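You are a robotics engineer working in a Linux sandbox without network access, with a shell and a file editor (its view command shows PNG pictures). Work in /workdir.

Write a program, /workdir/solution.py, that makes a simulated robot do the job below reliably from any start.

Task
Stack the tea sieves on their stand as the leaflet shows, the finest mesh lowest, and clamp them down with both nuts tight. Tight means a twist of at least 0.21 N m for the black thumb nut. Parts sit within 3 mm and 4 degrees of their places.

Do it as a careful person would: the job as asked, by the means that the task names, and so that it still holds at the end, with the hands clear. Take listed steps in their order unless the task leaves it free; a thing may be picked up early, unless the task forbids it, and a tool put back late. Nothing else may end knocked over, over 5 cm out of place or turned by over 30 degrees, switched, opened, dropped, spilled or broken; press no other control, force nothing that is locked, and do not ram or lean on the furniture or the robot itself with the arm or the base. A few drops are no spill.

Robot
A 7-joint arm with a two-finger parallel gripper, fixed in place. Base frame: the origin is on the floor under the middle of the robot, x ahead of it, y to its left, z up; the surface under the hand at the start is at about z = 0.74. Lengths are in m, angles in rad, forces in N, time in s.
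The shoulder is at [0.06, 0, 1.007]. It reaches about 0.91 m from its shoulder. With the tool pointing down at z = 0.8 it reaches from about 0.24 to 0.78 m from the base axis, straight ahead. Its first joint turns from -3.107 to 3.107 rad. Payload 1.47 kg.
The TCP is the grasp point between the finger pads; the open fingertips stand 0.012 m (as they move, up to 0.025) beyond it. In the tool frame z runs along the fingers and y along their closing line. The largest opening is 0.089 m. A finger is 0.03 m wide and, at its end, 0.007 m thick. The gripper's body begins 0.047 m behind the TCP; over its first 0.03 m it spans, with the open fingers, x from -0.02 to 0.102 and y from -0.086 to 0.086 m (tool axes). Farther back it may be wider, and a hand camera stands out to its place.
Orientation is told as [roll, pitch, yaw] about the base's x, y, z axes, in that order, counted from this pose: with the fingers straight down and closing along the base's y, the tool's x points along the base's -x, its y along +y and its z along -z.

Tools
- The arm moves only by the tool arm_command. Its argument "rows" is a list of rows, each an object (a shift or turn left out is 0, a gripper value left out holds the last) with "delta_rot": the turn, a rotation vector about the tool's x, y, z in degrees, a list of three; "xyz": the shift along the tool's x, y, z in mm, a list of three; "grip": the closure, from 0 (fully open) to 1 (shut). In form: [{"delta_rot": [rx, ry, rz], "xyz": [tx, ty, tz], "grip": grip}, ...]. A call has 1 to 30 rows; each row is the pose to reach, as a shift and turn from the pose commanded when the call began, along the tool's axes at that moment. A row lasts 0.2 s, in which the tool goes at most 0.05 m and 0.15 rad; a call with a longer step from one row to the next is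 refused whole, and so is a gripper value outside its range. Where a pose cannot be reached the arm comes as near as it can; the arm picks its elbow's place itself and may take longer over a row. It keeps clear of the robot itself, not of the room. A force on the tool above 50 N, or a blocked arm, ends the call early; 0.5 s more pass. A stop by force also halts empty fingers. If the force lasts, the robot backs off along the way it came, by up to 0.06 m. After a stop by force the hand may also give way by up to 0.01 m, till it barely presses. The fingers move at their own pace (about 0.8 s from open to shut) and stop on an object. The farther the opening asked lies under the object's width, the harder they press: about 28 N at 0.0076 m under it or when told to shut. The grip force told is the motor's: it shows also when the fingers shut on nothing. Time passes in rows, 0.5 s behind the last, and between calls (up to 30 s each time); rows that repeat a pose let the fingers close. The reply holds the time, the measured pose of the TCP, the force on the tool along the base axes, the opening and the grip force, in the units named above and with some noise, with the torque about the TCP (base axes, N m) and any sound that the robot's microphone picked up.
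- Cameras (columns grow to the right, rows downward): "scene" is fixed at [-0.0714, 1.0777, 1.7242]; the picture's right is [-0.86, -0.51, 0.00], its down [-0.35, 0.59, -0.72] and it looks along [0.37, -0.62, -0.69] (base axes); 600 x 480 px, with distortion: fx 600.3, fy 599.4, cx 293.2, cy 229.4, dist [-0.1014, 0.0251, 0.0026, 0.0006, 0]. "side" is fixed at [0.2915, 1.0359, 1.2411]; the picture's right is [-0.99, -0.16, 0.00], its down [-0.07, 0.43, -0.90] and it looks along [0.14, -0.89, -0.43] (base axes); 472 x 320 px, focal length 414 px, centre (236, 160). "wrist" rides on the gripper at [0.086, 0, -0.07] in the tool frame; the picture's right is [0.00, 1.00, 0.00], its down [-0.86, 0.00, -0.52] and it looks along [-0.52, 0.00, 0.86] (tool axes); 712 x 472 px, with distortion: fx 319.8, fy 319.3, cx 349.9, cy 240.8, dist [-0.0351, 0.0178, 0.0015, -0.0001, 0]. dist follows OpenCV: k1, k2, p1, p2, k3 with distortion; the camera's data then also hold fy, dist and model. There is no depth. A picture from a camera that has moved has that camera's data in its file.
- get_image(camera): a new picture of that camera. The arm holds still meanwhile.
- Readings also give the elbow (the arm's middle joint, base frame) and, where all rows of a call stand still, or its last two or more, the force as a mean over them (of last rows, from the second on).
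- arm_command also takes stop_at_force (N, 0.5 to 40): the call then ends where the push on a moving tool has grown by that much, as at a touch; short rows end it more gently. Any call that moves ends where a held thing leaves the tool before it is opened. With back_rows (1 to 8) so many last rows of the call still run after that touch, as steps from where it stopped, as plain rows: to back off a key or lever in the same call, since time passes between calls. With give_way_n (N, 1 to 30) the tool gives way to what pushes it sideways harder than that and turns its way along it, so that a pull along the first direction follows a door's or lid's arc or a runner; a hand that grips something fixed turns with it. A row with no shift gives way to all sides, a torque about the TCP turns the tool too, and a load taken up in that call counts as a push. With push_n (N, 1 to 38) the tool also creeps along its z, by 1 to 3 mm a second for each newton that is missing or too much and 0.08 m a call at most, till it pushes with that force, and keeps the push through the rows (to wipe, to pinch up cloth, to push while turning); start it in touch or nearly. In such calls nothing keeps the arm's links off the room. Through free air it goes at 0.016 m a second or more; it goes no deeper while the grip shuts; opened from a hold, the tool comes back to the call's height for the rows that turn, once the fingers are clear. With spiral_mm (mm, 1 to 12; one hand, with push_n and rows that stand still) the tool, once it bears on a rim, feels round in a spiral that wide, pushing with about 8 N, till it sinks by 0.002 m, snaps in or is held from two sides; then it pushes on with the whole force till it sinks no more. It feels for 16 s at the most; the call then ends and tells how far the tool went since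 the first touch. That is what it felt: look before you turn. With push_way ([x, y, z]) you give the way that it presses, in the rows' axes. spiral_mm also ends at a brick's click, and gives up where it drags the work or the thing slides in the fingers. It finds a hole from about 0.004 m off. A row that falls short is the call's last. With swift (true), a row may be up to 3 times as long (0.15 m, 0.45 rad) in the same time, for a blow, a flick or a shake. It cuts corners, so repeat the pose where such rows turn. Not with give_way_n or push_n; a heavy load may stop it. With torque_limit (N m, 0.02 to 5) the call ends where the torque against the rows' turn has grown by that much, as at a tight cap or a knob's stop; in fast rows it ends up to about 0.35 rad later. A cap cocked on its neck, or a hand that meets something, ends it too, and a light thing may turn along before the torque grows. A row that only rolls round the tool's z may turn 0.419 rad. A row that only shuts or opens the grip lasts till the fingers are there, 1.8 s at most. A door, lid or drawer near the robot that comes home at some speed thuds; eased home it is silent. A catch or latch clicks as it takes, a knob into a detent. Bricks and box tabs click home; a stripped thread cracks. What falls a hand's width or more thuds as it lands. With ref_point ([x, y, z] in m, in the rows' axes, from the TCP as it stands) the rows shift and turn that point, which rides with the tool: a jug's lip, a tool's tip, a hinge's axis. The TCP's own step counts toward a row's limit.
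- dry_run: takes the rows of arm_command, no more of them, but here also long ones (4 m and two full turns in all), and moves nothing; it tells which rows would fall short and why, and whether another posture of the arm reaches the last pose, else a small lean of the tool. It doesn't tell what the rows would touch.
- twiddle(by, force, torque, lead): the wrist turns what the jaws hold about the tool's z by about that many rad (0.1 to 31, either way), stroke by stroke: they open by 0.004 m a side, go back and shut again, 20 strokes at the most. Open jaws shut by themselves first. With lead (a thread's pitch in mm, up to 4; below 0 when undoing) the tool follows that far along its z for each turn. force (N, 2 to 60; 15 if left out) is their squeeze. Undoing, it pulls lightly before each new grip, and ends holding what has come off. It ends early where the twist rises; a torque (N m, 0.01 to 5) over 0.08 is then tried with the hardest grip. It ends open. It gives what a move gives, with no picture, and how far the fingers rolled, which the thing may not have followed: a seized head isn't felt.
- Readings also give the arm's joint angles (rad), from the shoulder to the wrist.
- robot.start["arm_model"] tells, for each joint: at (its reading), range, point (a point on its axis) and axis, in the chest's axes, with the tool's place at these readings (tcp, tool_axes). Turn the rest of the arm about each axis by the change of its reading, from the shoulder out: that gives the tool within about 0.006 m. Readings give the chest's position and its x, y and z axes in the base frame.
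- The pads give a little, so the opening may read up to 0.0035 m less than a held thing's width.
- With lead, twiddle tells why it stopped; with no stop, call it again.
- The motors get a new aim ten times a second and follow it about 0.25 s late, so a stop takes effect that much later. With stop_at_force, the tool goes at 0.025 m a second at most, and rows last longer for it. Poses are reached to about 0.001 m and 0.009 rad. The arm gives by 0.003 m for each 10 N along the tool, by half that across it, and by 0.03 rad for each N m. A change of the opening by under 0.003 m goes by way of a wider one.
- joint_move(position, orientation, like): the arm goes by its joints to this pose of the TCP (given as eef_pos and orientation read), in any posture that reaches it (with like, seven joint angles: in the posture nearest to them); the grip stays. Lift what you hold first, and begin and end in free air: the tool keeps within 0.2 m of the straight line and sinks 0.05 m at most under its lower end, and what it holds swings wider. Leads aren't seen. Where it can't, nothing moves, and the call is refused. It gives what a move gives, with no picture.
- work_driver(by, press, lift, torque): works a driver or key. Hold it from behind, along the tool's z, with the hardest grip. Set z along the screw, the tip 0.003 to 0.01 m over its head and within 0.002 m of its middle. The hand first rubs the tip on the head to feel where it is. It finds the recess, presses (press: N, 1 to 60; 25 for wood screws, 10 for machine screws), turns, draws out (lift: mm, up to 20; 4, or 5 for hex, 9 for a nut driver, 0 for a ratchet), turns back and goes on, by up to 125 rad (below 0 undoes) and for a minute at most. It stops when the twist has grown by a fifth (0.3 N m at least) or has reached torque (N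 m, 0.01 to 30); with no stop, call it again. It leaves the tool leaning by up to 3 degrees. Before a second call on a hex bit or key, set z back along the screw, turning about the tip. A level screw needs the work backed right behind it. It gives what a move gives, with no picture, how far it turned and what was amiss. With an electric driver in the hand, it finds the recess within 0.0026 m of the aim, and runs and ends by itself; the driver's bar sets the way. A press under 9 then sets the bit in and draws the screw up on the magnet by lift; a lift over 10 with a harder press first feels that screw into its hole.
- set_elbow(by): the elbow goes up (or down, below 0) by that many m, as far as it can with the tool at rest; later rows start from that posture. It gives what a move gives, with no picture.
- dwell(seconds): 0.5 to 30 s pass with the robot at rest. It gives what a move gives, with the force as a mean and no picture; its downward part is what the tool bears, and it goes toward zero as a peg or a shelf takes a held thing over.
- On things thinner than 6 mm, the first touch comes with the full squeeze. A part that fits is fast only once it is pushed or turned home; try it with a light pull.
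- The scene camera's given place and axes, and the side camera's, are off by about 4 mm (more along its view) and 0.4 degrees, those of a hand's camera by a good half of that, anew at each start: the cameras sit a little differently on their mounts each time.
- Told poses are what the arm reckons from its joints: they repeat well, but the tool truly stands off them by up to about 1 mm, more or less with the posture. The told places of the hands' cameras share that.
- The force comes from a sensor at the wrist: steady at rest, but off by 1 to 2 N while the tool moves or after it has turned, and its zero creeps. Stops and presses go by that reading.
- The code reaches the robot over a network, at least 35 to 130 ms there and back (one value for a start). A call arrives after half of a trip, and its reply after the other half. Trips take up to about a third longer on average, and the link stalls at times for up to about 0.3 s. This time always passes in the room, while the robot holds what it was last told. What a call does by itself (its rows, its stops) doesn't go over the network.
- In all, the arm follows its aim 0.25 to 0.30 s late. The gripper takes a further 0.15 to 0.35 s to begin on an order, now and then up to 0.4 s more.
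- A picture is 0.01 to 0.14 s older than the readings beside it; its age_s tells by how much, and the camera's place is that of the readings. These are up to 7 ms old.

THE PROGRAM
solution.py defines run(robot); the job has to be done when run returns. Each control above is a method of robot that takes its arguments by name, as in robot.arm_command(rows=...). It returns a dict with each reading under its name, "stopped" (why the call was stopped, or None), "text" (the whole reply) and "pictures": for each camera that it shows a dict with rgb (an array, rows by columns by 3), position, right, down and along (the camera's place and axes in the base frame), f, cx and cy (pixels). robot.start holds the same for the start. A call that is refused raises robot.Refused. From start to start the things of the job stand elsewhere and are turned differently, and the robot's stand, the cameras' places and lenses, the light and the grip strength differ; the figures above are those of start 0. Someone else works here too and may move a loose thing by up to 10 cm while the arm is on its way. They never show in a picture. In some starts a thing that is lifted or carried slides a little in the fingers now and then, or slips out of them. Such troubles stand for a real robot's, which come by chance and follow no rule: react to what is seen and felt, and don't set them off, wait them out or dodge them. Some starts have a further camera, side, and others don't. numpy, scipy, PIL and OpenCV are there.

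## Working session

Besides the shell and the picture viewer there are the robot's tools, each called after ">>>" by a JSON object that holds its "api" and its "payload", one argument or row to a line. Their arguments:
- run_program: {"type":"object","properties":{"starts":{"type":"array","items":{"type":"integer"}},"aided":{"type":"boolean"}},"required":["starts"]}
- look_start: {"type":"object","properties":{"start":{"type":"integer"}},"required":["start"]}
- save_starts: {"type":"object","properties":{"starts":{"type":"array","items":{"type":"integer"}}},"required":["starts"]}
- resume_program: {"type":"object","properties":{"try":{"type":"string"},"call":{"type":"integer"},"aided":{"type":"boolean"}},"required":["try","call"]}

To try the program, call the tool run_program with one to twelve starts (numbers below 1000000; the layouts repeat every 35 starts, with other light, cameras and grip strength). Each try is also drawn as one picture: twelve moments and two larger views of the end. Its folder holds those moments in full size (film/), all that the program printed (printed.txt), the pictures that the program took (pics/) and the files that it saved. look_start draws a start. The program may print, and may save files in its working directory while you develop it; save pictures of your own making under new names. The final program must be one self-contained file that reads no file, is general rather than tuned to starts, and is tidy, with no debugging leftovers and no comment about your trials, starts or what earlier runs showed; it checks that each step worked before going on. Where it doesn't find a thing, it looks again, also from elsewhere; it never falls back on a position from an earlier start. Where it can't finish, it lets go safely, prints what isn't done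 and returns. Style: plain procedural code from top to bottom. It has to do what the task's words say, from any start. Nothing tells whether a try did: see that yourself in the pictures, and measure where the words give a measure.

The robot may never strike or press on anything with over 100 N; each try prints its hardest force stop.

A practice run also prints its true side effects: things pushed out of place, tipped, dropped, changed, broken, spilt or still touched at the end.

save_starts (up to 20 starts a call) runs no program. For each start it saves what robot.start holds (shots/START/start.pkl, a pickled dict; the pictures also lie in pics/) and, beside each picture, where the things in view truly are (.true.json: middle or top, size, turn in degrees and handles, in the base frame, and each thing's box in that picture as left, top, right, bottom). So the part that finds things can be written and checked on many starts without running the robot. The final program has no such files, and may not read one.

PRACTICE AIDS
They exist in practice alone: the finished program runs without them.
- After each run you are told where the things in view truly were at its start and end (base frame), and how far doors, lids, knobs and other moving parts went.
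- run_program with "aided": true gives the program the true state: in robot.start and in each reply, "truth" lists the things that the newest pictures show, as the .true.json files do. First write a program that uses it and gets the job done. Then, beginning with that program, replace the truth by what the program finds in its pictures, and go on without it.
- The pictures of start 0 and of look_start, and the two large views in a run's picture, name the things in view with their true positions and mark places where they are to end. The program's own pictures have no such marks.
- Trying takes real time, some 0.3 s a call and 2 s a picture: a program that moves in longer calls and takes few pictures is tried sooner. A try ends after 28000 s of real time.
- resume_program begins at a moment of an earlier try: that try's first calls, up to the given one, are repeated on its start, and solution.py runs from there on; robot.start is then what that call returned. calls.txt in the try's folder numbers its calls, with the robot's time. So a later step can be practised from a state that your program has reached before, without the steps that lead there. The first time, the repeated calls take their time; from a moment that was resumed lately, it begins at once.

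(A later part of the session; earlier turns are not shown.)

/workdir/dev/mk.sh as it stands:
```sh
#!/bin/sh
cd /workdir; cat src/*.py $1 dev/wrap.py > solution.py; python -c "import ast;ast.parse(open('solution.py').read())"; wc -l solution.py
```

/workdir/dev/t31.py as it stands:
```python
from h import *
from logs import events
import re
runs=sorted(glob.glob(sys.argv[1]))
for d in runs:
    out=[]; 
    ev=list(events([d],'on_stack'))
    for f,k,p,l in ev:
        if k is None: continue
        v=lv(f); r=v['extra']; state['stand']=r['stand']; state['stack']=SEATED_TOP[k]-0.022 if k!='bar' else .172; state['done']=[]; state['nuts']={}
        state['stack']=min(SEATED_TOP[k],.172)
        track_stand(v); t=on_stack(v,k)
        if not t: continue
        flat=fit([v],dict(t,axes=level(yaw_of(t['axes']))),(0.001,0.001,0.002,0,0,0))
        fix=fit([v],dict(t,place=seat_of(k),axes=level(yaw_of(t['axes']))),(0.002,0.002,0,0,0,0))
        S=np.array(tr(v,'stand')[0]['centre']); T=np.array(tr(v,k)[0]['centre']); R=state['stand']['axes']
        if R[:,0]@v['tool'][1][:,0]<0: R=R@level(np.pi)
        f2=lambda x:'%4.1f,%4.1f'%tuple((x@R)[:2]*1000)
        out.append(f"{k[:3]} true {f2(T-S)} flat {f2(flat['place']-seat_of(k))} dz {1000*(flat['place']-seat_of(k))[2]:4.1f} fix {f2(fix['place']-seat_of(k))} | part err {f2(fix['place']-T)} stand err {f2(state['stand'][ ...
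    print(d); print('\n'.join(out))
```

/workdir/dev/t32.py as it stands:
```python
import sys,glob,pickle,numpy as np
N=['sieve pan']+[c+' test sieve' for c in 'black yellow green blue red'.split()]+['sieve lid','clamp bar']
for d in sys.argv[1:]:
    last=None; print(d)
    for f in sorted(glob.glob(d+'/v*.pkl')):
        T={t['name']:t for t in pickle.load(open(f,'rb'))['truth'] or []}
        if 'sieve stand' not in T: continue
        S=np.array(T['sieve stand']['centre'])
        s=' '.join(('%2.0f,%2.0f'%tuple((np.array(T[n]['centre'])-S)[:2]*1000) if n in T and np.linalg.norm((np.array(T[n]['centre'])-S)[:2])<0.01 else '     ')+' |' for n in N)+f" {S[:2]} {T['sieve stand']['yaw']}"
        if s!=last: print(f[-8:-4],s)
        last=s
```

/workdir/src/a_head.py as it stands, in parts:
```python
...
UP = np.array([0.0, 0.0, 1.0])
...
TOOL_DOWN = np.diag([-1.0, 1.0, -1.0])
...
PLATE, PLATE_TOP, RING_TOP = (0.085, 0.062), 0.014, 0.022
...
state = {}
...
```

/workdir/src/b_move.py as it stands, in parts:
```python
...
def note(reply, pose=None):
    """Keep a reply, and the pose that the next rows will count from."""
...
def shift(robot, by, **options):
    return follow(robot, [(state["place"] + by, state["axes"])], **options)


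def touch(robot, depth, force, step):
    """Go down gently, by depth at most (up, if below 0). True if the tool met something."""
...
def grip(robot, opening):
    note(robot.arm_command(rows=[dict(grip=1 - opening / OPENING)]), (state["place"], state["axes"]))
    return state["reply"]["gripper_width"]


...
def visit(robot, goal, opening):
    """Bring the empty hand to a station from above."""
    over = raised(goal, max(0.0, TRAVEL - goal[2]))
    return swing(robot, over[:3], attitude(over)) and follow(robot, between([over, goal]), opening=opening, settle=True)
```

```bash
cd /workdir && python dev/t32.py runs/029_start19 runs/029_start22 runs/029_start25 runs/029_start20
```

```text
runs/029_start19
v002       |       |       |       |       |       |       |       | [0.458 0.413] 47.0
v031  0, 0 |       |       |       |       |       |       |       | [0.458 0.413] 47.0
v036  1, 0 |       |       |       |       |       |       |       | [0.458 0.413] 47.0
v047  1, 0 |  0, 0 |       |       |       |       |       |       | [0.458 0.413] 47.0
v052  1, 0 |  1, 1 |       |       |       |       |       |       | [0.458 0.413] 47.0
v063  1, 0 |  1, 1 |  1, 0 |       |       |       |       |       | [0.458 0.413] 47.0
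v068  1, 0 |  1, 1 |  0, 2 |       |       |       |       |       | [0.458 0.413] 47.0
v079  1, 0 |  1, 1 |  0, 2 |  0, 0 |       |       |       |       | [0.458 0.413] 47.0
v084  1, 0 |  1, 1 |  0, 2 |  1, 1 |       |       |       |       | [0.458 0.413] 47.0
v095  1, 0 |  1, 1 |  0, 2 |  1, 1 |  0, 0 |       |       |       | [0.458 0.413] 47.0
v100  1, 0 |  1, 1 |  0, 2 |  0, 1 |  0, 2 |       |       |       | [0.458 0.413] 47.0
v136  1, 0 |  1, 1 |  0, 2 |  0, 1 |  0, 2 |  0, 1 |       |       | [0.458 0.413] 47.0
v152  1, 0 |  1, 1 |  0, 2 |  0, 1 |  0, 2 |  0, 1 |  0, 1 |       | [0.458 0.413] 47.0
v157  1, 0 |  1, 1 |  0, 2 |  0, 1 |  0, 2 |  0, 1 |  0, 2 |       | [0.458 0.413] 47.0
v237  1, 0 |  1, 1 |  0, 2 |  0, 1 |  0, 2 |  0, 1 |  0, 2 |  0,-1 | [0.458 0.413] 47.0
v242  1, 0 |  1, 1 |  0, 2 |  0, 1 |  0, 2 |  0, 1 |  0, 2 |  0, 0 | [0.458 0.413] 47.0
v293  1, 0 |  1, 1 |  0, 2 |  1, 1 |  0, 2 |  1, 2 |  0, 2 |  0, 0 | [0.458 0.413] 47.0
runs/029_start22
v002       |       |       |       |       |       |       |       | [0.385 0.485] -45.0
v032  1,-1 |       |       |       |       |       |       |       | [0.385 0.485] -45.0
v037  0,-1 |       |       |       |       |       |       |       | [0.385 0.485] -45.0
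v048  0,-1 |  0,-1 |       |       |       |       |       |       | [0.385 0.485] -45.0
v053  0,-1 |  1,-1 |       |       |       |       |       |       | [0.385 0.485] -45.0
v079  0,-1 |  1,-1 |  0,-1 |       |       |       |       |       | [0.385 0.485] -45.0
v095  0,-1 |  1,-1 |  0,-1 |  0,-1 |       |       |       |       | [0.385 0.485] -45.0
v100  0,-1 |  1,-1 |  0,-1 |  0, 0 |       |       |       |       | [0.385 0.485] -45.0
v112  0,-1 |  1,-1 |  0,-1 |  0, 0 |  0,-1 |       |       |       | [0.385 0.485] -45.0
v117  0,-1 |  1,-1 |  0,-1 |  0,-1 |  1,-1 |       |       |       | [0.385 0.485] -45.0
v128  0,-1 |  1,-1 |  0,-1 |  0,-1 |  1,-1 |  0,-1 |       |       | [0.385 0.485] -45.0
v133  0,-1 |  1,-1 |  0,-1 |  0,-1 |  0, 0 |  1, 0 |       |       | [0.385 0.485] -45.0
v144  0,-1 |  1,-1 |  0,-1 |  0,-1 |  0, 0 |  1, 0 |  0,-1 |       | [0.385 0.485] -45.0
v166  0,-1 |  1,-1 |  0,-1 |  0,-1 |  0, 0 |  1, 0 |  0,-1 |  0,-1 | [0.385 0.485] -45.0
v222  0, 1 |  1, 2 |  1, 2 |  2, 1 |  2, 1 |  1, 0 |  1, 0 |  0, 0 | [0.385 0.484] -45.0
runs/029_start25
v002       |       |       |       |       |       |       |       | [0.404 0.39 ] -36.0
v031  1, 0 |       |       |       |       |       |       |       | [0.404 0.39 ] -36.0
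v047  1, 0 |  1, 0 |       |       |       |       |       |       | [0.404 0.39 ] -36.0
v052  0, 1 |  0, 2 |       |       |       |       |       |       | [0.404 0.39 ] -36.0
v063  0, 1 |  0, 2 |  0, 1 |       |       |       |       |       | [0.404 0.39 ] -36.0
v068  0, 1 |  1, 0 |  2,-1 |       |       |       |       |       | [0.404 0.39 ] -36.0
v080  0, 1 |  1, 0 |  2,-1 |  1, 0 |       |       |       |       | [0.404 0.39 ] -36.0
v085  0, 1 |  1, 0 |  2,-1 |  2,-1 |       |       |       |       | [0.404 0.39 ] -36.0
v096  0, 1 |  1, 0 |  2,-1 |  2,-1 |  2, 0 |       |       |       | [0.404 0.39 ] -36.0
v112  0, 1 |  1, 0 |  2,-1 |  2,-1 |  2, 0 |  1, 0 |       |       | [0.404 0.39 ] -36.0
v117  0, 1 |  1, 0 |  2,-1 |  2,-1 |  2, 0 |  2, 1 |       |       | [0.404 0.39 ] -36.0
v129  0, 1 |  1, 0 |  2,-1 |  2,-1 |  2, 0 |  2, 1 |  1, 2 |       | [0.404 0.39 ] -36.0
v134  0, 1 |  1, 0 |  2,-1 |  2,-1 |  1, 0 |  1, 1 |  1, 2 |       | [0.404 0.39 ] -36.0
v151  0, 1 |  1, 0 |  2,-1 |  2,-1 |  1, 0 |  1, 1 |  1, 2 |  1, 0 | [0.404 0.39 ] -36.0
v156  0, 1 |  1, 0 |  2,-1 |  2,-1 |  1, 0 |  1, 1 |  0, 1 |  1, 1 | [0.404 0.39 ] -36.0
v212  0, 0 |  0, 0 |  1, 0 |  1, 1 |  1, 2 |  1, 2 |  0, 2 |  0,-1 | [0.405 0.39 ] -36.0
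runs/029_start20
v002       |       |       |       |       |       |       |       | [0.551 0.064] -179.0
v031  0, 0 |       |       |       |       |       |       |       | [0.551 0.064] -179.0
v035  2, 0 |       |       |       |       |       |       |       | [0.551 0.064] -179.0
v040  0, 0 |       |       |       |       |       |       |       | [0.551 0.064] -179.0
v055  0, 0 |  0, 0 |       |       |       |       |       |       | [0.551 0.064] -179.0
v060  0, 0 |  1,-1 |       |       |       |       |       |       | [0.551 0.064] -179.0
v071  0, 0 |  1,-1 |  0, 1 |       |       |       |       |       | [0.551 0.064] -179.0
v076  0, 0 |  1, 0 |  1, 1 |       |       |       |       |       | [0.551 0.064] -179.0
v087  0, 0 |  1, 0 |  1, 1 |  0, 0 |       |       |       |       | [0.551 0.064] -179.0
v092  0, 0 |  1, 0 |  1, 1 |  0, 1 |       |       |       |       | [0.551 0.064] -179.0
v103  0, 0 |  1, 0 |  1, 1 |  0, 1 | -1, 0 |       |       |       | [0.551 0.064] -179.0
v108  0, 0 |  1, 0 |  1, 1 |  0, 1 |  1, 2 |       |       |       | [0.551 0.064] -179.0
v119  0, 0 |  1, 0 |  1, 1 |  0, 1 |  1, 2 |  0, 1 |       |       | [0.551 0.064] -179.0
v124  0, 0 |  1, 0 |  1, 1 |  0, 1 |  0, 1 |  0, 0 |       |       | [0.551 0.064] -179.0
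v135  0, 0 |  1, 0 |  1, 1 |  0, 1 |  0, 1 |  0, 0 |  1,-1 |       | [0.551 0.064] -179.0
v140  0, 0 |  1, 0 |  1, 1 |  0, 1 |  0, 1 |  0, 0 |  1, 0 |       | [0.551 0.064] -179.0
v157  0, 0 |  1, 0 |  1, 1 |  0, 1 |  0, 1 |  0, 0 |  1, 0 |  1, 1 | [0.551 0.064] -179.0
v213  0, 0 |  1, 0 |  1, 0 |  1, 1 |  1, 0 |  1, 0 |  2, 0 |  1, 0 | [0.551 0.064] -179.0
```

```bash
cd /workdir && ls runs/029_start19 | head -20; sed -n 55,72p runs/029_start19/calls.txt | cut -c1-250; grep -v '^ *$' runs/029_start19/printed.txt | awk '/> stack  yellow/{p=1} /> stack  green/{p=0} p' | cut -c1-330; cat dev/logs.py
```

```text
calls.txt
film
film.png
pics
printed.txt
solution.py
v002.pkl
v005.pkl
v007.pkl
v009.pkl
v011.pkl
v013.pkl
v015.pkl
v018.pkl
v020.pkl
v024.pkl
v029.pkl
v031.pkl
v036.pkl
v040.pkl
55 87.9 s arm_command
56 88.0 s get_image
57 89.0 s arm_command
58 91.0 s arm_command
59 92.5 s arm_command
60 95.3 s arm_command
61 95.3 s get_image
62 97.2 s arm_command
63 97.2 s get_image
64 98.3 s arm_command
65 100.3 s arm_command
66 101.5 s arm_command
67 102.8 s arm_command
68 102.8 s get_image
69 105.8 s arm_command
70 109.1 s joint_move
71 111.7 s arm_command
72 111.8 s get_image
> stack  yellow
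  > pick_up  yellow 0
    < make_plan <plan yellow pinch=[ 0.    -0.049  0.   ] grasp=[ 0.5601  0.2247  0.774  -0.6665] end=[ 0.5867  0.2949  0.816  -0.3165] seat=True cost=0.35>  cpu=0.5
    #53 t=84.3 arm_c 5  pos=[0.4217 0.4471 1.0592] w=0.0180 F=[-0.3 -0.2 -0.7] Mz=0.000 j7=0.08  
    #54 t=86.1 joint 0  pos=[0.5507 0.2067 1.0599] w=0.0180 F=[-0.4  0.  -0.4] Mz=0.000 j7=-0.679  
    #55 t=87.9 arm_c 6  pos=[0.5505 0.2067 0.834 ] w=0.0219 F=[ 0.  -0.3 -0.4] Mz=-0.010 j7=-0.668  
    #56 image
    < recognise <yellow [0.5172 0.2473 0.768 ] yaw=0.0 tilt=0.0 sh=1.00> TRUE [[0.517, 0.247, 0.754] yaw=-126.0 tilt=0] STAND [[0.458, 0.413, 0.836] yaw=47.0 tilt=0] cpu=0.0
    #57 t=89.0 arm_c 1  pos=[0.5612 0.2245 0.8   ] w=0.0219 F=[-0.6 -0.2  0. ] Mz=0.000 j7=-0.656  
    #58 t=91.0 arm_c 7 {'stop_at_force': 6} pos=[0.5604 0.2246 0.7738] w=0.0219 F=[0.2 0.2 0.4] Mz=0.000 j7=-0.654  
    #59 t=92.5 arm_c 1  pos=[0.5608 0.2245 0.7742] w=0.0045 F=[ 0.2 -0.2  0.1] Mz=0.000 j7=-0.654  
  < pick_up <plan yellow pinch=[ 0.    -0.049  0.   ] grasp=[ 0.561   0.2244  0.774  -0.6676] end=[ 0.5867  0.2949  0.816  -0.3165] seat=True cost=0.35>  cpu=0.6
  > carry  <plan yellow pinch=[ 0.    -0.049  0.   ] grasp=[ 0.561   0.2244  0.774  -0.6676] end=[ 0.5867  0.2949  0.816  -0.3165] seat=True cost=0.35>
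    #60 t=95.3 arm_c 11  pos=[0.5863 0.2953 0.8165] w=0.0045 F=[-0.2  0.1 -1.3] Mz=0.000 j7=-0.318  
    #61 image
    < in_hand <yellow [-0.0005 -0.0493  0.0056] yaw=0.0 tilt=0.2 sh=0.98> world=[0.5501 0.328  0.8112] TRUE [[0.551, 0.328, 0.797] yaw=-141.0 tilt=0] STAND [[0.458, 0.413, 0.836] yaw=47.0 tilt=0] cpu=0.0
    #62 t=97.2 arm_c 5  pos=[0.4941 0.3805 0.8566] w=0.0045 F=[ 0.  -0.1 -1.3] Mz=-0.010 j7=-0.091  
  < carry True  cpu=0.1
  > lower_in  <plan yellow pinch=[ 0.    -0.049  0.   ] grasp=[ 0.561   0.2244  0.774  -0.6676] end=[ 0.5867  0.2949  0.816  -0.3165] seat=True cost=0.35>
    #63 image
    < track_stand True share=0.95 <stand [0.4579 0.4135 0.933 ] yaw=47.4 tilt=0.0 sh=0.95> TRUE [[0.458, 0.413, 0.836] yaw=47.0 tilt=0] cpu=0.0
    < in_hand <yellow [-0.0007 -0.0494  0.0056] yaw=0.0 tilt=0.3 sh=0.98> world=[0.4577 0.4131 0.8508] TRUE [[0.459, 0.413, 0.836] yaw=-141.0 tilt=0] STAND [[0.458, 0.413, 0.836] yaw=47.0 tilt=0] cpu=0.0
    #64 t=98.3 arm_c 2  pos=[0.4946 0.3808 0.8426] w=0.0045 F=[ 0.  -0.2 -0.7] Mz=0.000 j7=-0.089  
    #65 t=100.3 arm_c 7 {'stop_at_force': 5} pos=[0.4953 0.3809 0.8341] w=0.0045 F=[-0.1  0.1  0.9] Mz=0.000 j7=-0.089  
  < lower_in None  cpu=0.1
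  #66 t=101.5 arm_c 1  pos=[0.494  0.3806 0.8319] w=0.0180 F=[ 0.1  0.3 -0.7] Mz=0.000 j7=-0.087  
  #67 t=102.8 arm_c 3  pos=[0.4951 0.3807 0.8829] w=0.0180 F=[ 0.   0.1 -0.5] Mz=-0.010 j7=-0.091  
  > check_seat  yellow
    #68 image
    < track_stand True share=0.88 <stand [0.4579 0.4138 0.933 ] yaw=47.4 tilt=0.0 sh=0.88> TRUE [[0.458, 0.413, 0.836] yaw=47.0 tilt=0] cpu=0.0
    < on_stack <yellow [0.4579 0.4151 0.8296] yaw=47.4 tilt=1.1 sh=0.92> TRUE [[0.458, 0.415, 0.814] yaw=-141.0 tilt=0] STAND [[0.458, 0.413, 0.836] yaw=47.0 tilt=0] cpu=0.0
    < is_seated True TRUE [[0.458, 0.415, 0.814] yaw=-141.0 tilt=0] STAND [[0.458, 0.413, 0.836] yaw=47.0 tilt=0] cpu=0.0
  < check_seat True <stand [0.4579 0.4138 0.933 ] yaw=47.4 tilt=0.0 sh=0.88> TRUE [[0.458, 0.413, 0.836] yaw=47.0 tilt=0] cpu=0.1
< stack True  cpu=0.9
import re,glob
def events(runs,fn):
    for d in runs:
        last=None
        for l in open(d+'/printed.txt'):
            m=re.search(r'#(\d+) image',l)
            if m: last=f'{d}/v{int(m[1]):03d}.pkl'
            m=re.search(r'< '+fn+r' (<(\w+) \[([^\]]*)\]|None|True|False)',l)
            if m: yield last,m[2],([float(x) for x in m[3].split()] if m[3] else None),l
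```

```bash
cd /workdir && python dev/t31.py 'runs/029_start*' 2>&1 | cut -c1-150
```

```text
runs/029_start16
pan true  0.0, 0.0 flat  0.2,-0.4 dz  1.0 fix -0.2, 0.3 | part err -1.2, 1.5 stand err -1.0, 1.3
bla true -0.5, 1.3 flat  0.1, 1.1 dz -0.3 fix  0.2, 1.3 | part err -0.7, 1.1 stand err -1.4, 1.1
yel true  0.0, 0.0 flat  0.3,-0.4 dz  0.7 fix -0.0, 0.1 | part err -1.4, 1.6 stand err -1.4, 1.5
gre true -0.6, 1.3 flat -0.3, 1.3 dz -0.0 fix -0.2, 1.3 | part err -0.7, 0.9 stand err -1.0, 0.9
blu true  0.4, 0.9 flat  0.5, 0.0 dz  0.4 fix  0.4, 0.3 | part err -0.9, 0.9 stand err -0.9, 1.6
red true  0.4, 0.9 flat -0.0, 0.8 dz  0.1 fix -0.1, 0.8 | part err -1.2, 1.1 stand err -0.8, 1.2
lid true -0.2, 2.2 flat -0.0, 1.2 dz -0.2 fix  0.0, 1.2 | part err -1.4, 0.9 stand err -1.6, 1.8
bar true -0.5, 1.3 flat  0.7, 0.1 dz -1.1 fix  0.7, 0.1 | part err -0.3, 0.7 stand err -1.5, 1.9
runs/029_start17
pan true  0.7, 0.7 flat  0.3, 1.1 dz -0.3 fix  0.4, 0.8 | part err  0.7,-0.3 stand err  1.0,-0.3
bla true  0.0, 0.0 flat -0.3,-0.2 dz -0.4 fix -0.2, 0.1 | part err  0.0, 0.5 stand err  0.2, 0.4
yel true -0.7,-0.7 flat -0.2,-1.2 dz -0.4 fix -0.1,-0.9 | part err  0.7, 0.2 stand err  0.1, 0.3
gre true  1.4,-0.0 flat  0.8, 0.7 dz -1.1 fix  1.3,-0.2 | part err  0.6,-0.5 stand err  0.8,-0.4
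blu true  2.1, 0.7 flat  1.5, 1.0 dz -0.9 fix  1.8, 0.2 | part err  0.4,-0.8 stand err  0.7,-0.3
red true  0.0, 0.0 flat -0.3,-0.4 dz -0.4 fix -0.2,-0.2 | part err -0.3,-0.0 stand err -0.2, 0.1
lid true -0.7,-0.7 flat -0.7,-0.8 dz -0.1 fix -0.7,-0.8 | part err  0.2, 0.2 stand err  0.2, 0.3
bar true  0.7, 0.7 flat  0.9, 0.7 dz  0.8 fix  0.8, 0.8 | part err  0.6,-0.3 stand err  0.5,-0.4
runs/029_start18
pan true  0.6,-0.8 flat  0.4,-0.6 dz  0.9 fix -0.1, 0.1 | part err -0.8, 2.0 stand err -0.1, 1.1
bla true  0.0, 0.0 flat -0.1, 0.4 dz -0.1 fix -0.1, 0.5 | part err -0.1, 1.6 stand err -0.1, 1.1
yel true  0.8, 0.6 flat  0.6,-0.0 dz  1.0 fix  0.2, 0.8 | part err -0.6, 1.5 stand err -0.1, 1.4
gre true  0.8, 0.6 flat  0.0, 0.9 dz  0.3 fix -0.1, 0.7 | part err -0.8, 1.2 stand err  0.0, 1.2
blu true  0.0, 0.0 flat -0.2,-0.2 dz  1.0 fix -0.5, 0.4 | part err -0.8, 1.9 stand err -0.3, 1.5
red true  1.4,-0.1 flat  0.4,-0.3 dz  0.3 fix  0.3,-0.5 | part err -0.9, 1.0 stand err  0.2, 1.3
lid true  0.9, 2.0 flat  1.2, 1.0 dz  0.9 fix  0.8, 1.1 | part err -0.7, 0.7 stand err -0.7, 1.7
bar true  0.6,-0.8 flat  0.9,-1.4 dz -0.7 fix  0.9,-1.4 | part err -0.5, 1.4 stand err -0.8, 2.0
runs/029_start19
pan true  0.7,-0.7 flat  0.6,-0.8 dz  0.8 fix  0.2,-0.2 | part err -0.3, 0.8 stand err  0.2, 0.2
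bla true  1.4,-0.1 flat  0.9, 0.0 dz -0.2 fix  1.0, 0.1 | part err -0.2, 0.6 stand err  0.3, 0.4
yel true  1.5, 1.4 flat  0.8, 1.5 dz  0.5 fix  0.5, 1.9 | part err -0.4, 1.1 stand err  0.6, 0.6
gre true  1.4,-0.1 flat  0.9,-0.1 dz -0.3 fix  1.1, 0.2 | part err  0.3, 0.7 stand err  0.7, 0.5
blu true  1.5, 1.4 flat  1.2, 1.0 dz  0.3 fix  1.1, 1.2 | part err -0.3, 0.5 stand err  0.1, 0.7
red true  0.7, 0.7 flat  0.9, 0.3 dz -0.2 fix  0.9, 0.4 | part err  0.6, 0.4 stand err  0.4, 0.7
lid true  1.5, 1.4 flat  1.3, 1.0 dz  0.2 fix  1.2, 1.0 | part err  0.1, 0.3 stand err  0.3, 0.8
bar true  0.0, 0.0 flat  0.3,-0.7 dz -0.4 fix  0.3,-0.7 | part err  0.9, 0.4 stand err  0.6, 1.1
runs/029_start20
pan true  0.0, 0.0 flat -0.3,-0.6 dz  0.6 fix -0.7,-0.2 | part err -0.7, 0.1 stand err -0.1, 0.2
bla true  1.0,-1.0 flat  0.6,-1.1 dz  0.4 fix  0.4,-1.4 | part err -0.4,-0.3 stand err  0.1, 0.0
yel true  1.0, 1.0 flat  0.8, 0.3 dz  0.1 fix  0.8, 0.4 | part err -0.3,-0.6 stand err -0.1, 0.0
gre true  0.0, 1.0 flat  0.3, 1.1 dz  0.9 fix -0.0, 0.4 | part err -0.2,-0.8 stand err -0.1,-0.3
blu true  1.0, 2.0 flat  0.3, 1.5 dz  0.1 fix  0.2, 1.6 | part err -0.5,-0.2 stand err  0.3, 0.2
red true  0.0, 0.0 flat  0.3, 0.2 dz  0.8 fix -0.1,-0.4 | part err  0.0,-0.8 stand err  0.1,-0.5
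lid true  1.0,-0.0 flat  0.8,-0.1 dz -0.1 fix  0.8,-0.1 | part err -0.4,-0.1 stand err -0.2,-0.1
bar true  1.0, 1.0 flat  1.2, 0.9 dz -0.7 fix  1.3, 1.0 | part err -0.1,-0.3 stand err -0.3,-0.3
runs/029_start21
pan true -0.6, 0.8 flat -0.6, 0.6 dz  1.1 fix -0.8, 0.1 | part err -0.5, 0.0 stand err -0.2, 0.8
bla true -0.6, 0.8 flat -0.5, 0.3 dz  0.2 fix -0.6, 0.2 | part err -0.2, 0.2 stand err -0.2, 0.8
yel true  2.0,-1.1 flat  0.7, 0.2 dz -0.2 fix  0.8, 0.1 | part err  0.7, 0.3 stand err  1.9,-0.9
gre true  2.2, 0.3 flat  1.1, 1.5 dz -0.5 fix  1.3, 1.2 | part err  0.8,-0.2 stand err  1.7,-1.1
blu true  3.4,-1.3 flat  1.5,-0.4 dz -0.5 fix  1.7,-0.7 | part err  0.3,-0.4 stand err  2.0,-1.0
red true  0.2, 1.4 flat  0.3, 0.7 dz  0.2 fix  0.2, 0.6 | part err -0.5, 0.3 stand err -0.5, 1.0
lid true  0.0, 0.0 flat -0.7,-0.1 dz  0.2 fix -0.8,-0.1 | part err -0.6, 0.9 stand err  0.2, 1.0
bar true  0.8, 0.6 flat -1.1, 1.0 dz -4.3 fix -0.8, 0.6 | part err  0.7,-1.4 stand err  2.4,-1.5
runs/029_start22
pan true  0.7,-0.7 flat  0.1, 0.0 dz  0.2 fix -0.0, 0.1 | part err  0.2, 0.2 stand err  1.0,-0.6
bla true  1.4, 0.0 flat  0.3, 0.8 dz -0.5 fix  0.5, 0.4 | part err  0.2,-0.3 stand err  1.1,-0.6
yel true  0.7,-0.7 flat -0.4, 0.2 dz -0.2 fix -0.3, 0.1 | part err  0.3, 0.4 stand err  1.3,-0.4
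gre true  0.0, 0.0 flat  0.3,-0.9 dz  0.3 fix  0.2,-1.1 | part err -0.2,-0.3 stand err -0.4, 0.8
blu true  1.4, 0.0 flat  0.3, 0.8 dz -0.3 fix  0.4, 0.6 | part err -0.0, 0.1 stand err  0.9,-0.5
red true -0.7,-0.7 flat -0.0,-1.3 dz  0.4 fix -0.2,-1.5 | part err -0.1,-0.4 stand err -0.7, 0.4
lid true  0.7,-0.7 flat  0.3,-0.6 dz -0.2 fix  0.3,-0.6 | part err  0.3,-0.3 stand err  0.7,-0.4
bar true -0.7, 0.7 flat -0.5,-0.1 dz -3.0 fix -0.4, 0.2 | part err -0.1, 0.1 stand err -0.5, 0.6
runs/029_start23
pan true -0.7,-0.7 flat -0.2,-0.1 dz -0.1 fix -0.2,-0.2 | part err  0.4,-0.1 stand err -0.1,-0.6
bla true  0.0, 0.0 flat -0.0, 0.7 dz -0.7 fix  0.2, 0.2 | part err  0.1,-0.5 stand err -0.2,-0.7
yel true  0.7,-0.7 flat -0.2, 0.4 dz -0.5 fix  0.0, 0.0 | part err -0.8,-0.0 stand err -0.1,-0.7
gre true  0.7, 0.7 flat -0.0, 1.5 dz -0.6 fix  0.3, 1.0 | part err -0.5,-0.6 stand err -0.1,-0.8
blu true  0.0, 0.0 flat  0.0, 1.0 dz -0.6 fix  0.2, 0.6 | part err  0.2,-0.1 stand err -0.0,-0.6
red true  0.0, 0.0 flat  0.3, 0.1 dz  0.3 fix  0.2,-0.1 | part err  0.7, 0.4 stand err  0.5, 0.5
lid true  0.7, 0.7 flat  0.7, 0.5 dz  0.1 fix  0.7, 0.5 | part err  0.6, 0.3 stand err  0.6, 0.5
runs/029_start24
pan true -0.7,-0.7 flat -0.8,-0.1 dz  0.8 fix -1.0, 0.4 | part err  1.2, 1.7 stand err  1.5, 0.5
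bla true  0.7, 0.7 flat  0.5, 0.9 dz  0.5 fix  0.3, 1.2 | part err  1.1, 0.9 stand err  1.6, 0.5
yel true  0.7, 0.7 flat -0.2,-0.0 dz  0.3 fix -0.4,-0.2 | part err -1.0,-0.8 stand err  0.0, 0.1
gre true  0.7, 0.7 flat  0.3, 0.5 dz  0.3 fix  0.2, 0.7 | part err  1.1, 0.3 stand err  1.6, 0.3
blu true  2.1, 0.7 flat  0.5,-1.6 dz -0.7 fix  0.9,-1.0 | part err  0.5,-1.3 stand err  1.7, 0.3
red true -1.4, 0.0 flat  0.5, 0.3 dz  0.4 fix  0.4, 0.1 | part err  0.1,-0.3 stand err -1.7,-0.3
lid true  1.4, 0.0 flat -0.0, 0.2 dz  0.9 fix -0.3, 0.2 | part err -1.1, 0.4 stand err  0.6, 0.2
bar true  0.0, 0.0 flat -1.5,-0.6 dz -0.9 fix -1.4,-0.6 | part err -0.6,-0.2 stand err  0.8, 0.4
runs/029_start25
pan true -0.8,-0.6 flat -0.8, 0.1 dz  1.8 fix -1.3,-1.1 | part err -0.0,-2.5 stand err  0.5,-2.1
bla true  1.2,-1.6 flat  0.8,-1.3 dz  0.8 fix  0.5,-1.9 | part err -0.2,-2.3 stand err  0.5,-2.0
yel true  2.2, 0.4 flat  0.3, 0.7 dz -0.2 fix  0.4, 0.6 | part err -0.1, 1.4 stand err  1.7, 1.2
gre true  2.2, 0.4 flat  0.7, 0.6 dz -0.2 fix  0.7, 0.5 | part err  0.0, 1.3 stand err  1.5, 1.1
blu true  1.6, 1.2 flat  0.5, 1.5 dz -0.1 fix  0.5, 1.4 | part err  0.4, 1.3 stand err  1.5, 1.1
red true -1.0,-2.0 flat -0.1,-1.2 dz  1.1 fix -0.4,-1.9 | part err  0.3,-2.4 stand err -0.3,-2.5
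lid true  0.3,-2.2 flat -0.2,-1.0 dz  0.8 fix -0.4,-1.0 | part err  0.1,-1.5 stand err  0.8,-2.7
bar true -0.2,-1.4 flat -1.3,-0.0 dz  0.5 fix -1.3,-0.1 | part err  0.2,-1.2 stand err  1.3,-2.5
runs/029_start26
pan true  0.0, 0.0 flat  0.3,-1.2 dz  1.5 fix  0.1,-0.3 | part err -0.6, 0.9 stand err -0.6, 1.2
bla true  0.7, 0.7 flat  0.7, 0.2 dz -0.2 fix  0.7, 0.3 | part err -0.1,-0.7 stand err -0.1,-0.4
yel true -0.7, 0.7 flat -0.0, 0.2 dz  0.7 fix -0.2, 0.6 | part err -0.1, 1.3 stand err -0.6, 1.4
gre true  0.7,-0.7 flat  0.1,-0.2 dz -0.2 fix  0.2,-0.1 | part err -0.2, 0.2 stand err  0.3,-0.4
blu true -1.4, 1.4 flat -0.6, 0.8 dz  0.9 fix -0.8, 1.3 | part err -0.0, 1.3 stand err -0.6, 1.5
red true -0.7, 2.1 flat -0.3, 0.8 dz  0.8 fix -0.5, 1.2 | part err -0.5, 0.8 stand err -0.6, 1.7
lid true  0.0, 2.8 flat -0.5, 1.5 dz -0.4 fix -0.4, 1.5 | part err -1.1, 0.4 stand err -0.6, 1.7
bar true -0.7,-0.7 flat -0.3,-1.0 dz -1.4 fix -0.2,-0.8 | part err  0.4,-0.0 stand err -0.1, 0.1
runs/029_start3
pan true  0.7,-0.7 flat  0.6,-0.8 dz  1.4 fix  0.3,-0.2 | part err -0.6, 1.2 stand err -0.3, 0.6
bla true  0.0, 0.0 flat -0.3, 0.3 dz  0.2 fix -0.4, 0.4 | part err -0.5, 1.1 stand err -0.1, 0.7
yel true  0.0, 0.0 flat -0.5, 0.1 dz  0.5 fix -0.6, 0.4 | part err -0.9, 1.0 stand err -0.3, 0.6
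gre true  0.7, 0.7 flat  0.6, 0.2 dz  0.7 fix  0.4, 0.6 | part err -1.3, 0.9 stand err -1.0, 1.0
blu true -0.0, 1.4 flat -0.6, 0.7 dz  0.7 fix -0.8, 1.1 | part err -1.3, 0.8 stand err -0.5, 1.2
red true  1.4, 1.4 flat  1.4, 0.5 dz -0.0 fix  1.4, 0.5 | part err  0.3,-0.3 stand err  0.3, 0.6
lid true  0.7, 0.7 flat  0.5, 0.4 dz  0.8 fix -0.1, 0.3 | part err -0.9, 0.8 stand err -0.1, 1.2
```

```bash
cd /workdir && cat > dev/exp8.py <<'EOF'

def run(robot):
    state.clear(); state.update(mount=np.zeros(3), parts=[], done=[], nuts={}, stack=RING_TOP)
    note(robot.start)
    def say(tag, r):
        A = Rotation.from_euler("xyz", r["orientation"]).as_matrix() @ TOOL_DOWN
        print('W', tag, np.round((np.array(r['eef_pos']) - state['place'])*1000, 1), np.round(Rotation.from_matrix(A @ state['axes'].T).as_rotvec()*1000, 1), r['joint angles'], r['gripper_width'])
    at = np.array([0.46, 0.38, 1.06, -0.1])
    visit(robot, at, 0.02); say('visit', state['reply'])
    for k in range(4):
        say('dwell', robot.dwell(seconds=0.5))
    for k in range(6):
        say('same', robot.arm_command(rows=[{}]))
    for k in range(4):
        say('dwell', robot.dwell(seconds=1.0))
    for k in range(6):
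        grip(robot, 0.018 if k % 2 else 0.005); say('grip', state['reply'])
    for k in range(6):
        say('same x5', robot.arm_command(rows=[{}]*5))
    for k in range(10):
        shift(robot, np.array([0.0003, 0, 0])); say('x+0.3', state['reply'])
    for k in range(10):
        shift(robot, np.array([-0.0003, 0, 0])); say('x-0.3', state['reply'])
    for k in range(4):
        shift(robot, UP*0.02); say('up', state['reply'])
        touch(robot, 0.02, 5, 0.0015); say('touch', state['reply'])
        say('dwell', robot.dwell(seconds=0.5))
        grip(robot, 0.018 if k % 2 else 0.005); say('grip', state['reply'])
EOF
dev/mk.sh dev/exp8.py
```

```text
1409 solution.py
```

>>> {"api": "run_program", "payload": {
  "starts": [0],
  "aided": true
}}

```text
start 0: the program ran to its end; ended at 82 s after 64 calls; force stops 0; side effects: none; picture: runs/031_start0/film.png
truly, at the start (base frame, m): sieve stand middle [0.487, 0.111, 0.836], turned -91.0 degrees; sieve pan middle [0.567, -0.23, 0.754], turned 120.0 degrees; black test sieve middle [0.343, 0.286, 0.754], turned 168.0 degrees; yellow test sieve middle [0.324, -0.092, 0.754], turned -99.0 degrees; green test sieve middle [0.494, 0.476, 0.754], turned 14.0 degrees; blue test sieve middle [0.525, -0.07, 0.754], turned -68.0 degrees; red test sieve middle [0.484, 0.315, 0.754], turned 82.0 degrees; sieve lid middle [0.318, 0.425, 0.752], turned -83.0 degrees; clamp bar middle [0.342, 0.099, 0.754], turned 101.0 degrees; black thumb nut middle [0.353, -0.273, 0.75], turned 149.0 degrees; black thumb nut middle [0.438, -0.227, 0.75], turned -12.0 degrees; sieve leaflet middle [0.722, 0.372, 0.873], turned -98.0 degrees
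truly, at the end (base frame, m): sieve stand middle [0.487, 0.111, 0.836], turned -91.0 degrees; sieve pan middle [0.567, -0.23, 0.754], turned 120.0 degrees; black test sieve middle [0.343, 0.286, 0.754], turned 168.0 degrees; yellow test sieve middle [0.324, -0.092, 0.754], turned -99.0 degrees; green test sieve middle [0.494, 0.476, 0.754], turned 14.0 degrees; blue test sieve middle [0.525, -0.07, 0.754], turned -68.0 degrees; red test sieve middle [0.484, 0.315, 0.754], turned 82.0 degrees; sieve lid middle [0.318, 0.425, 0.752], turned -83.0 degrees; clamp bar middle [0.342, 0.099, 0.754], turned 101.0 degrees; black thumb nut middle [0.353, -0.273, 0.75], turned 149.0 degrees; black thumb nut middle [0.438, -0.227, 0.75], turned -12.0 degrees; sieve leaflet middle [0.722, 0.372, 0.873], turned -98.0 degrees
```

```bash
cd /workdir && grep '^W' runs/031_start0/printed.txt
```

```text
W visit [0.  0.4 0.3] [2.8 0.2 0.8] [0.723, 0.26, 0.044, 1.449, -0.009, 1.433, -0.094] 0.0204
W dwell [0.  0.4 0.3] [2.8 0.2 0.8] [0.723, 0.26, 0.044, 1.449, -0.009, 1.433, -0.094] 0.0204
W dwell [0.  0.4 0.3] [2.8 0.2 0.8] [0.723, 0.26, 0.044, 1.449, -0.009, 1.433, -0.094] 0.0204
W dwell [0.  0.4 0.3] [2.8 0.2 0.8] [0.723, 0.26, 0.044, 1.449, -0.009, 1.433, -0.094] 0.0204
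W dwell [0.  0.4 0.3] [2.8 0.2 0.8] [0.723, 0.26, 0.044, 1.449, -0.009, 1.433, -0.094] 0.0204
W same [0.  0.4 0.3] [2.8 0.2 0.8] [0.723, 0.26, 0.044, 1.449, -0.009, 1.433, -0.094] 0.0204
W same [0.  0.4 0.3] [2.8 0.2 0.8] [0.723, 0.26, 0.044, 1.449, -0.009, 1.433, -0.094] 0.0204
W same [0.  0.4 0.3] [2.8 0.2 0.8] [0.723, 0.26, 0.044, 1.449, -0.009, 1.433, -0.094] 0.0204
W same [0.  0.4 0.3] [2.8 0.2 0.8] [0.723, 0.26, 0.044, 1.449, -0.009, 1.433, -0.094] 0.0204
W same [0.  0.4 0.3] [2.8 0.2 0.8] [0.723, 0.26, 0.044, 1.449, -0.009, 1.433, -0.094] 0.0204
W same [0.  0.4 0.3] [2.8 0.2 0.8] [0.723, 0.26, 0.044, 1.449, -0.009, 1.433, -0.094] 0.0204
W dwell [0.  0.4 0.3] [2.8 0.2 0.8] [0.723, 0.26, 0.044, 1.449, -0.009, 1.433, -0.094] 0.0204
W dwell [0.  0.4 0.3] [2.8 0.2 0.8] [0.723, 0.26, 0.044, 1.449, -0.009, 1.433, -0.094] 0.0204
W dwell [0.  0.4 0.3] [2.8 0.2 0.8] [0.723, 0.26, 0.044, 1.449, -0.009, 1.433, -0.094] 0.0204
W dwell [0.  0.4 0.3] [2.8 0.2 0.8] [0.723, 0.26, 0.044, 1.449, -0.009, 1.433, -0.094] 0.0204
W grip [0.  0.4 0.3] [2.8 0.2 0.8] [0.723, 0.26, 0.044, 1.449, -0.009, 1.433, -0.094] 0.0044
W grip [0.  0.4 0.3] [2.8 0.2 0.8] [0.723, 0.26, 0.044, 1.449, -0.009, 1.433, -0.094] 0.0176
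W grip [0.  0.4 0.3] [2.8 0.2 0.8] [0.723, 0.26, 0.044, 1.449, -0.009, 1.433, -0.094] 0.0052
W grip [0.  0.4 0.3] [2.8 0.2 0.8] [0.723, 0.26, 0.044, 1.449, -0.009, 1.433, -0.094] 0.018
W grip [0.  0.4 0.3] [2.8 0.2 0.8] [0.723, 0.26, 0.044, 1.449, -0.009, 1.433, -0.094] 0.0044
W grip [0.  0.4 0.3] [2.8 0.2 0.8] [0.723, 0.26, 0.044, 1.449, -0.009, 1.433, -0.094] 0.0184
W same x5 [0.  0.4 0.3] [2.8 0.2 0.8] [0.723, 0.26, 0.044, 1.449, -0.009, 1.433, -0.094] 0.0184
W same x5 [0.  0.4 0.3] [2.8 0.2 0.8] [0.723, 0.26, 0.044, 1.449, -0.009, 1.433, -0.094] 0.0184
W same x5 [0.  0.4 0.3] [2.8 0.2 0.8] [0.723, 0.26, 0.044, 1.449, -0.009, 1.433, -0.094] 0.0184
W same x5 [0.  0.4 0.3] [2.8 0.2 0.8] [0.723, 0.26, 0.044, 1.449, -0.009, 1.433, -0.094] 0.0184
W same x5 [0.  0.4 0.3] [2.8 0.2 0.8] [0.723, 0.26, 0.044, 1.449, -0.009, 1.433, -0.094] 0.0184
W same x5 [0.  0.4 0.3] [2.8 0.2 0.8] [0.723, 0.26, 0.044, 1.449, -0.009, 1.433, -0.094] 0.0184
W x+0.3 [-0.3  0.4  0.3] [2.8 0.2 0.8] [0.723, 0.26, 0.044, 1.449, -0.009, 1.433, -0.094] 0.0184
W x+0.3 [-0.6  0.4  0.3] [2.8 0.2 0.8] [0.723, 0.26, 0.044, 1.449, -0.009, 1.433, -0.094] 0.0184
W x+0.3 [-0.9  0.4  0.3] [2.8 0.2 0.8] [0.723, 0.26, 0.044, 1.449, -0.009, 1.433, -0.094] 0.0184
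W x+0.3 [0.3 0.  0.1] [2.8 0.2 0.8] [0.721, 0.262, 0.042, 1.443, -0.009, 1.435, -0.098] 0.0184
W x+0.3 [-0.1  0.1  0.1] [2.8 0.2 0.8] [0.721, 0.262, 0.042, 1.445, -0.009, 1.435, -0.098] 0.0184
W x+0.3 [-0.4  0.2  0.1] [2.8 0.2 0.8] [0.721, 0.262, 0.042, 1.445, -0.009, 1.435, -0.098] 0.0184
W x+0.3 [-0.7  0.1  0.1] [2.8 0.2 0.8] [0.721, 0.262, 0.042, 1.445, -0.009, 1.435, -0.098] 0.0184
W x+0.3 [-0.   0.4  0. ] [2.8 0.2 0.8] [0.721, 0.267, 0.042, 1.438, -0.009, 1.435, -0.098] 0.0184
W x+0.3 [-0.4  0.5  0.1] [2.8 0.2 0.8] [0.721, 0.265, 0.042, 1.44, -0.009, 1.435, -0.098] 0.0184
W x+0.3 [-0.6  0.5  0.1] [2.8 0.2 0.8] [0.721, 0.265, 0.042, 1.44, -0.009, 1.435, -0.098] 0.0184
W x-0.3 [-0.3  0.5  0.1] [2.8 0.2 0.8] [0.721, 0.265, 0.042, 1.44, -0.009, 1.435, -0.098] 0.0184
W x-0.3 [-0.   0.5  0.1] [2.8 0.2 0.8] [0.721, 0.265, 0.042, 1.44, -0.009, 1.435, -0.098] 0.0184
W x-0.3 [0.3 0.5 0.1] [2.8 0.2 0.8] [0.721, 0.265, 0.042, 1.44, -0.009, 1.435, -0.098] 0.0184
W x-0.3 [-0.4  0.1  0.3] [2.8 0.2 0.8] [0.721, 0.262, 0.042, 1.445, -0.009, 1.435, -0.098] 0.0184
W x-0.3 [-0.1  0.   0.2] [2.8 0.2 0.8] [0.721, 0.262, 0.042, 1.443, -0.009, 1.435, -0.098] 0.0184
W x-0.3 [0.2 0.  0.2] [2.8 0.2 0.8] [0.721, 0.262, 0.042, 1.443, -0.009, 1.435, -0.098] 0.0184
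W x-0.3 [0.5 0.  0.2] [2.8 0.2 0.8] [0.721, 0.262, 0.042, 1.443, -0.009, 1.435, -0.098] 0.0184
W x-0.3 [-0.1 -0.4  0.5] [2.8 0.2 0.8] [0.721, 0.258, 0.044, 1.449, -0.009, 1.433, -0.096] 0.0184
W x-0.3 [-0.4  0.5  0.2] [2.8 0.2 0.8] [0.723, 0.26, 0.044, 1.449, -0.009, 1.433, -0.094] 0.0184
W x-0.3 [0.  0.4 0.2] [2.8 0.2 0.8] [0.723, 0.26, 0.044, 1.449, -0.009, 1.433, -0.094] 0.0184
W up [ 0.1  0.1 -0.5] [2.8 0.2 0.8] [0.721, 0.267, 0.045, 1.382, -0.01, 1.492, -0.094] 0.0184
W touch [ 0.1  0.2 -0.2] [2.8 0.2 0.8] [0.719, 0.26, 0.047, 1.449, -0.01, 1.433, -0.094] 0.0184
W dwell [ 0.1  0.2 -0.1] [2.8 0.2 0.8] [0.719, 0.258, 0.047, 1.449, -0.01, 1.433, -0.094] 0.0184
W grip [ 0.1  0.2 -0.1] [2.8 0.2 0.8] [0.719, 0.258, 0.047, 1.449, -0.01, 1.433, -0.094] 0.0048
W up [ 0.   0.2 -0.8] [2.8 0.2 0.8] [0.719, 0.267, 0.049, 1.382, -0.01, 1.491, -0.094] 0.0048
W touch [ 0.1  0.2 -0.1] [2.8 0.2 0.8] [0.716, 0.26, 0.051, 1.449, -0.01, 1.433, -0.094] 0.0048
W dwell [0.1 0.3 0. ] [2.8 0.2 0.8] [0.717, 0.26, 0.051, 1.449, -0.01, 1.433, -0.094] 0.0048
W grip [0.1 0.3 0. ] [2.8 0.2 0.8] [0.717, 0.26, 0.051, 1.449, -0.01, 1.433, -0.094] 0.0176
W up [-0.1  0.2 -0.2] [2.8 0.2 0.8] [0.716, 0.267, 0.054, 1.381, -0.012, 1.492, -0.093] 0.0176
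W touch [0.  0.4 0. ] [2.8 0.2 0.8] [0.714, 0.258, 0.054, 1.45, -0.012, 1.431, -0.093] 0.0176
W dwell [0.  0.4 0. ] [2.8 0.2 0.8] [0.714, 0.258, 0.054, 1.45, -0.012, 1.431, -0.093] 0.0176
W grip [0.  0.4 0. ] [2.8 0.2 0.8] [0.714, 0.258, 0.054, 1.45, -0.012, 1.431, -0.093] 0.0056
W up [-0.3  0.2 -0.3] [2.8 0.2 0.8] [0.712, 0.267, 0.058, 1.382, -0.012, 1.492, -0.093] 0.0056
W touch [0.  0.2 0.3] [2.8 0.2 0.8] [0.71, 0.26, 0.059, 1.449, -0.012, 1.433, -0.093] 0.0056
W dwell [0.  0.2 0.3] [2.8 0.2 0.8] [0.71, 0.26, 0.059, 1.449, -0.012, 1.433, -0.093] 0.0056
W grip [0.  0.2 0.3] [2.8 0.2 0.8] [0.71, 0.26, 0.059, 1.449, -0.012, 1.433, -0.093] 0.0176
```

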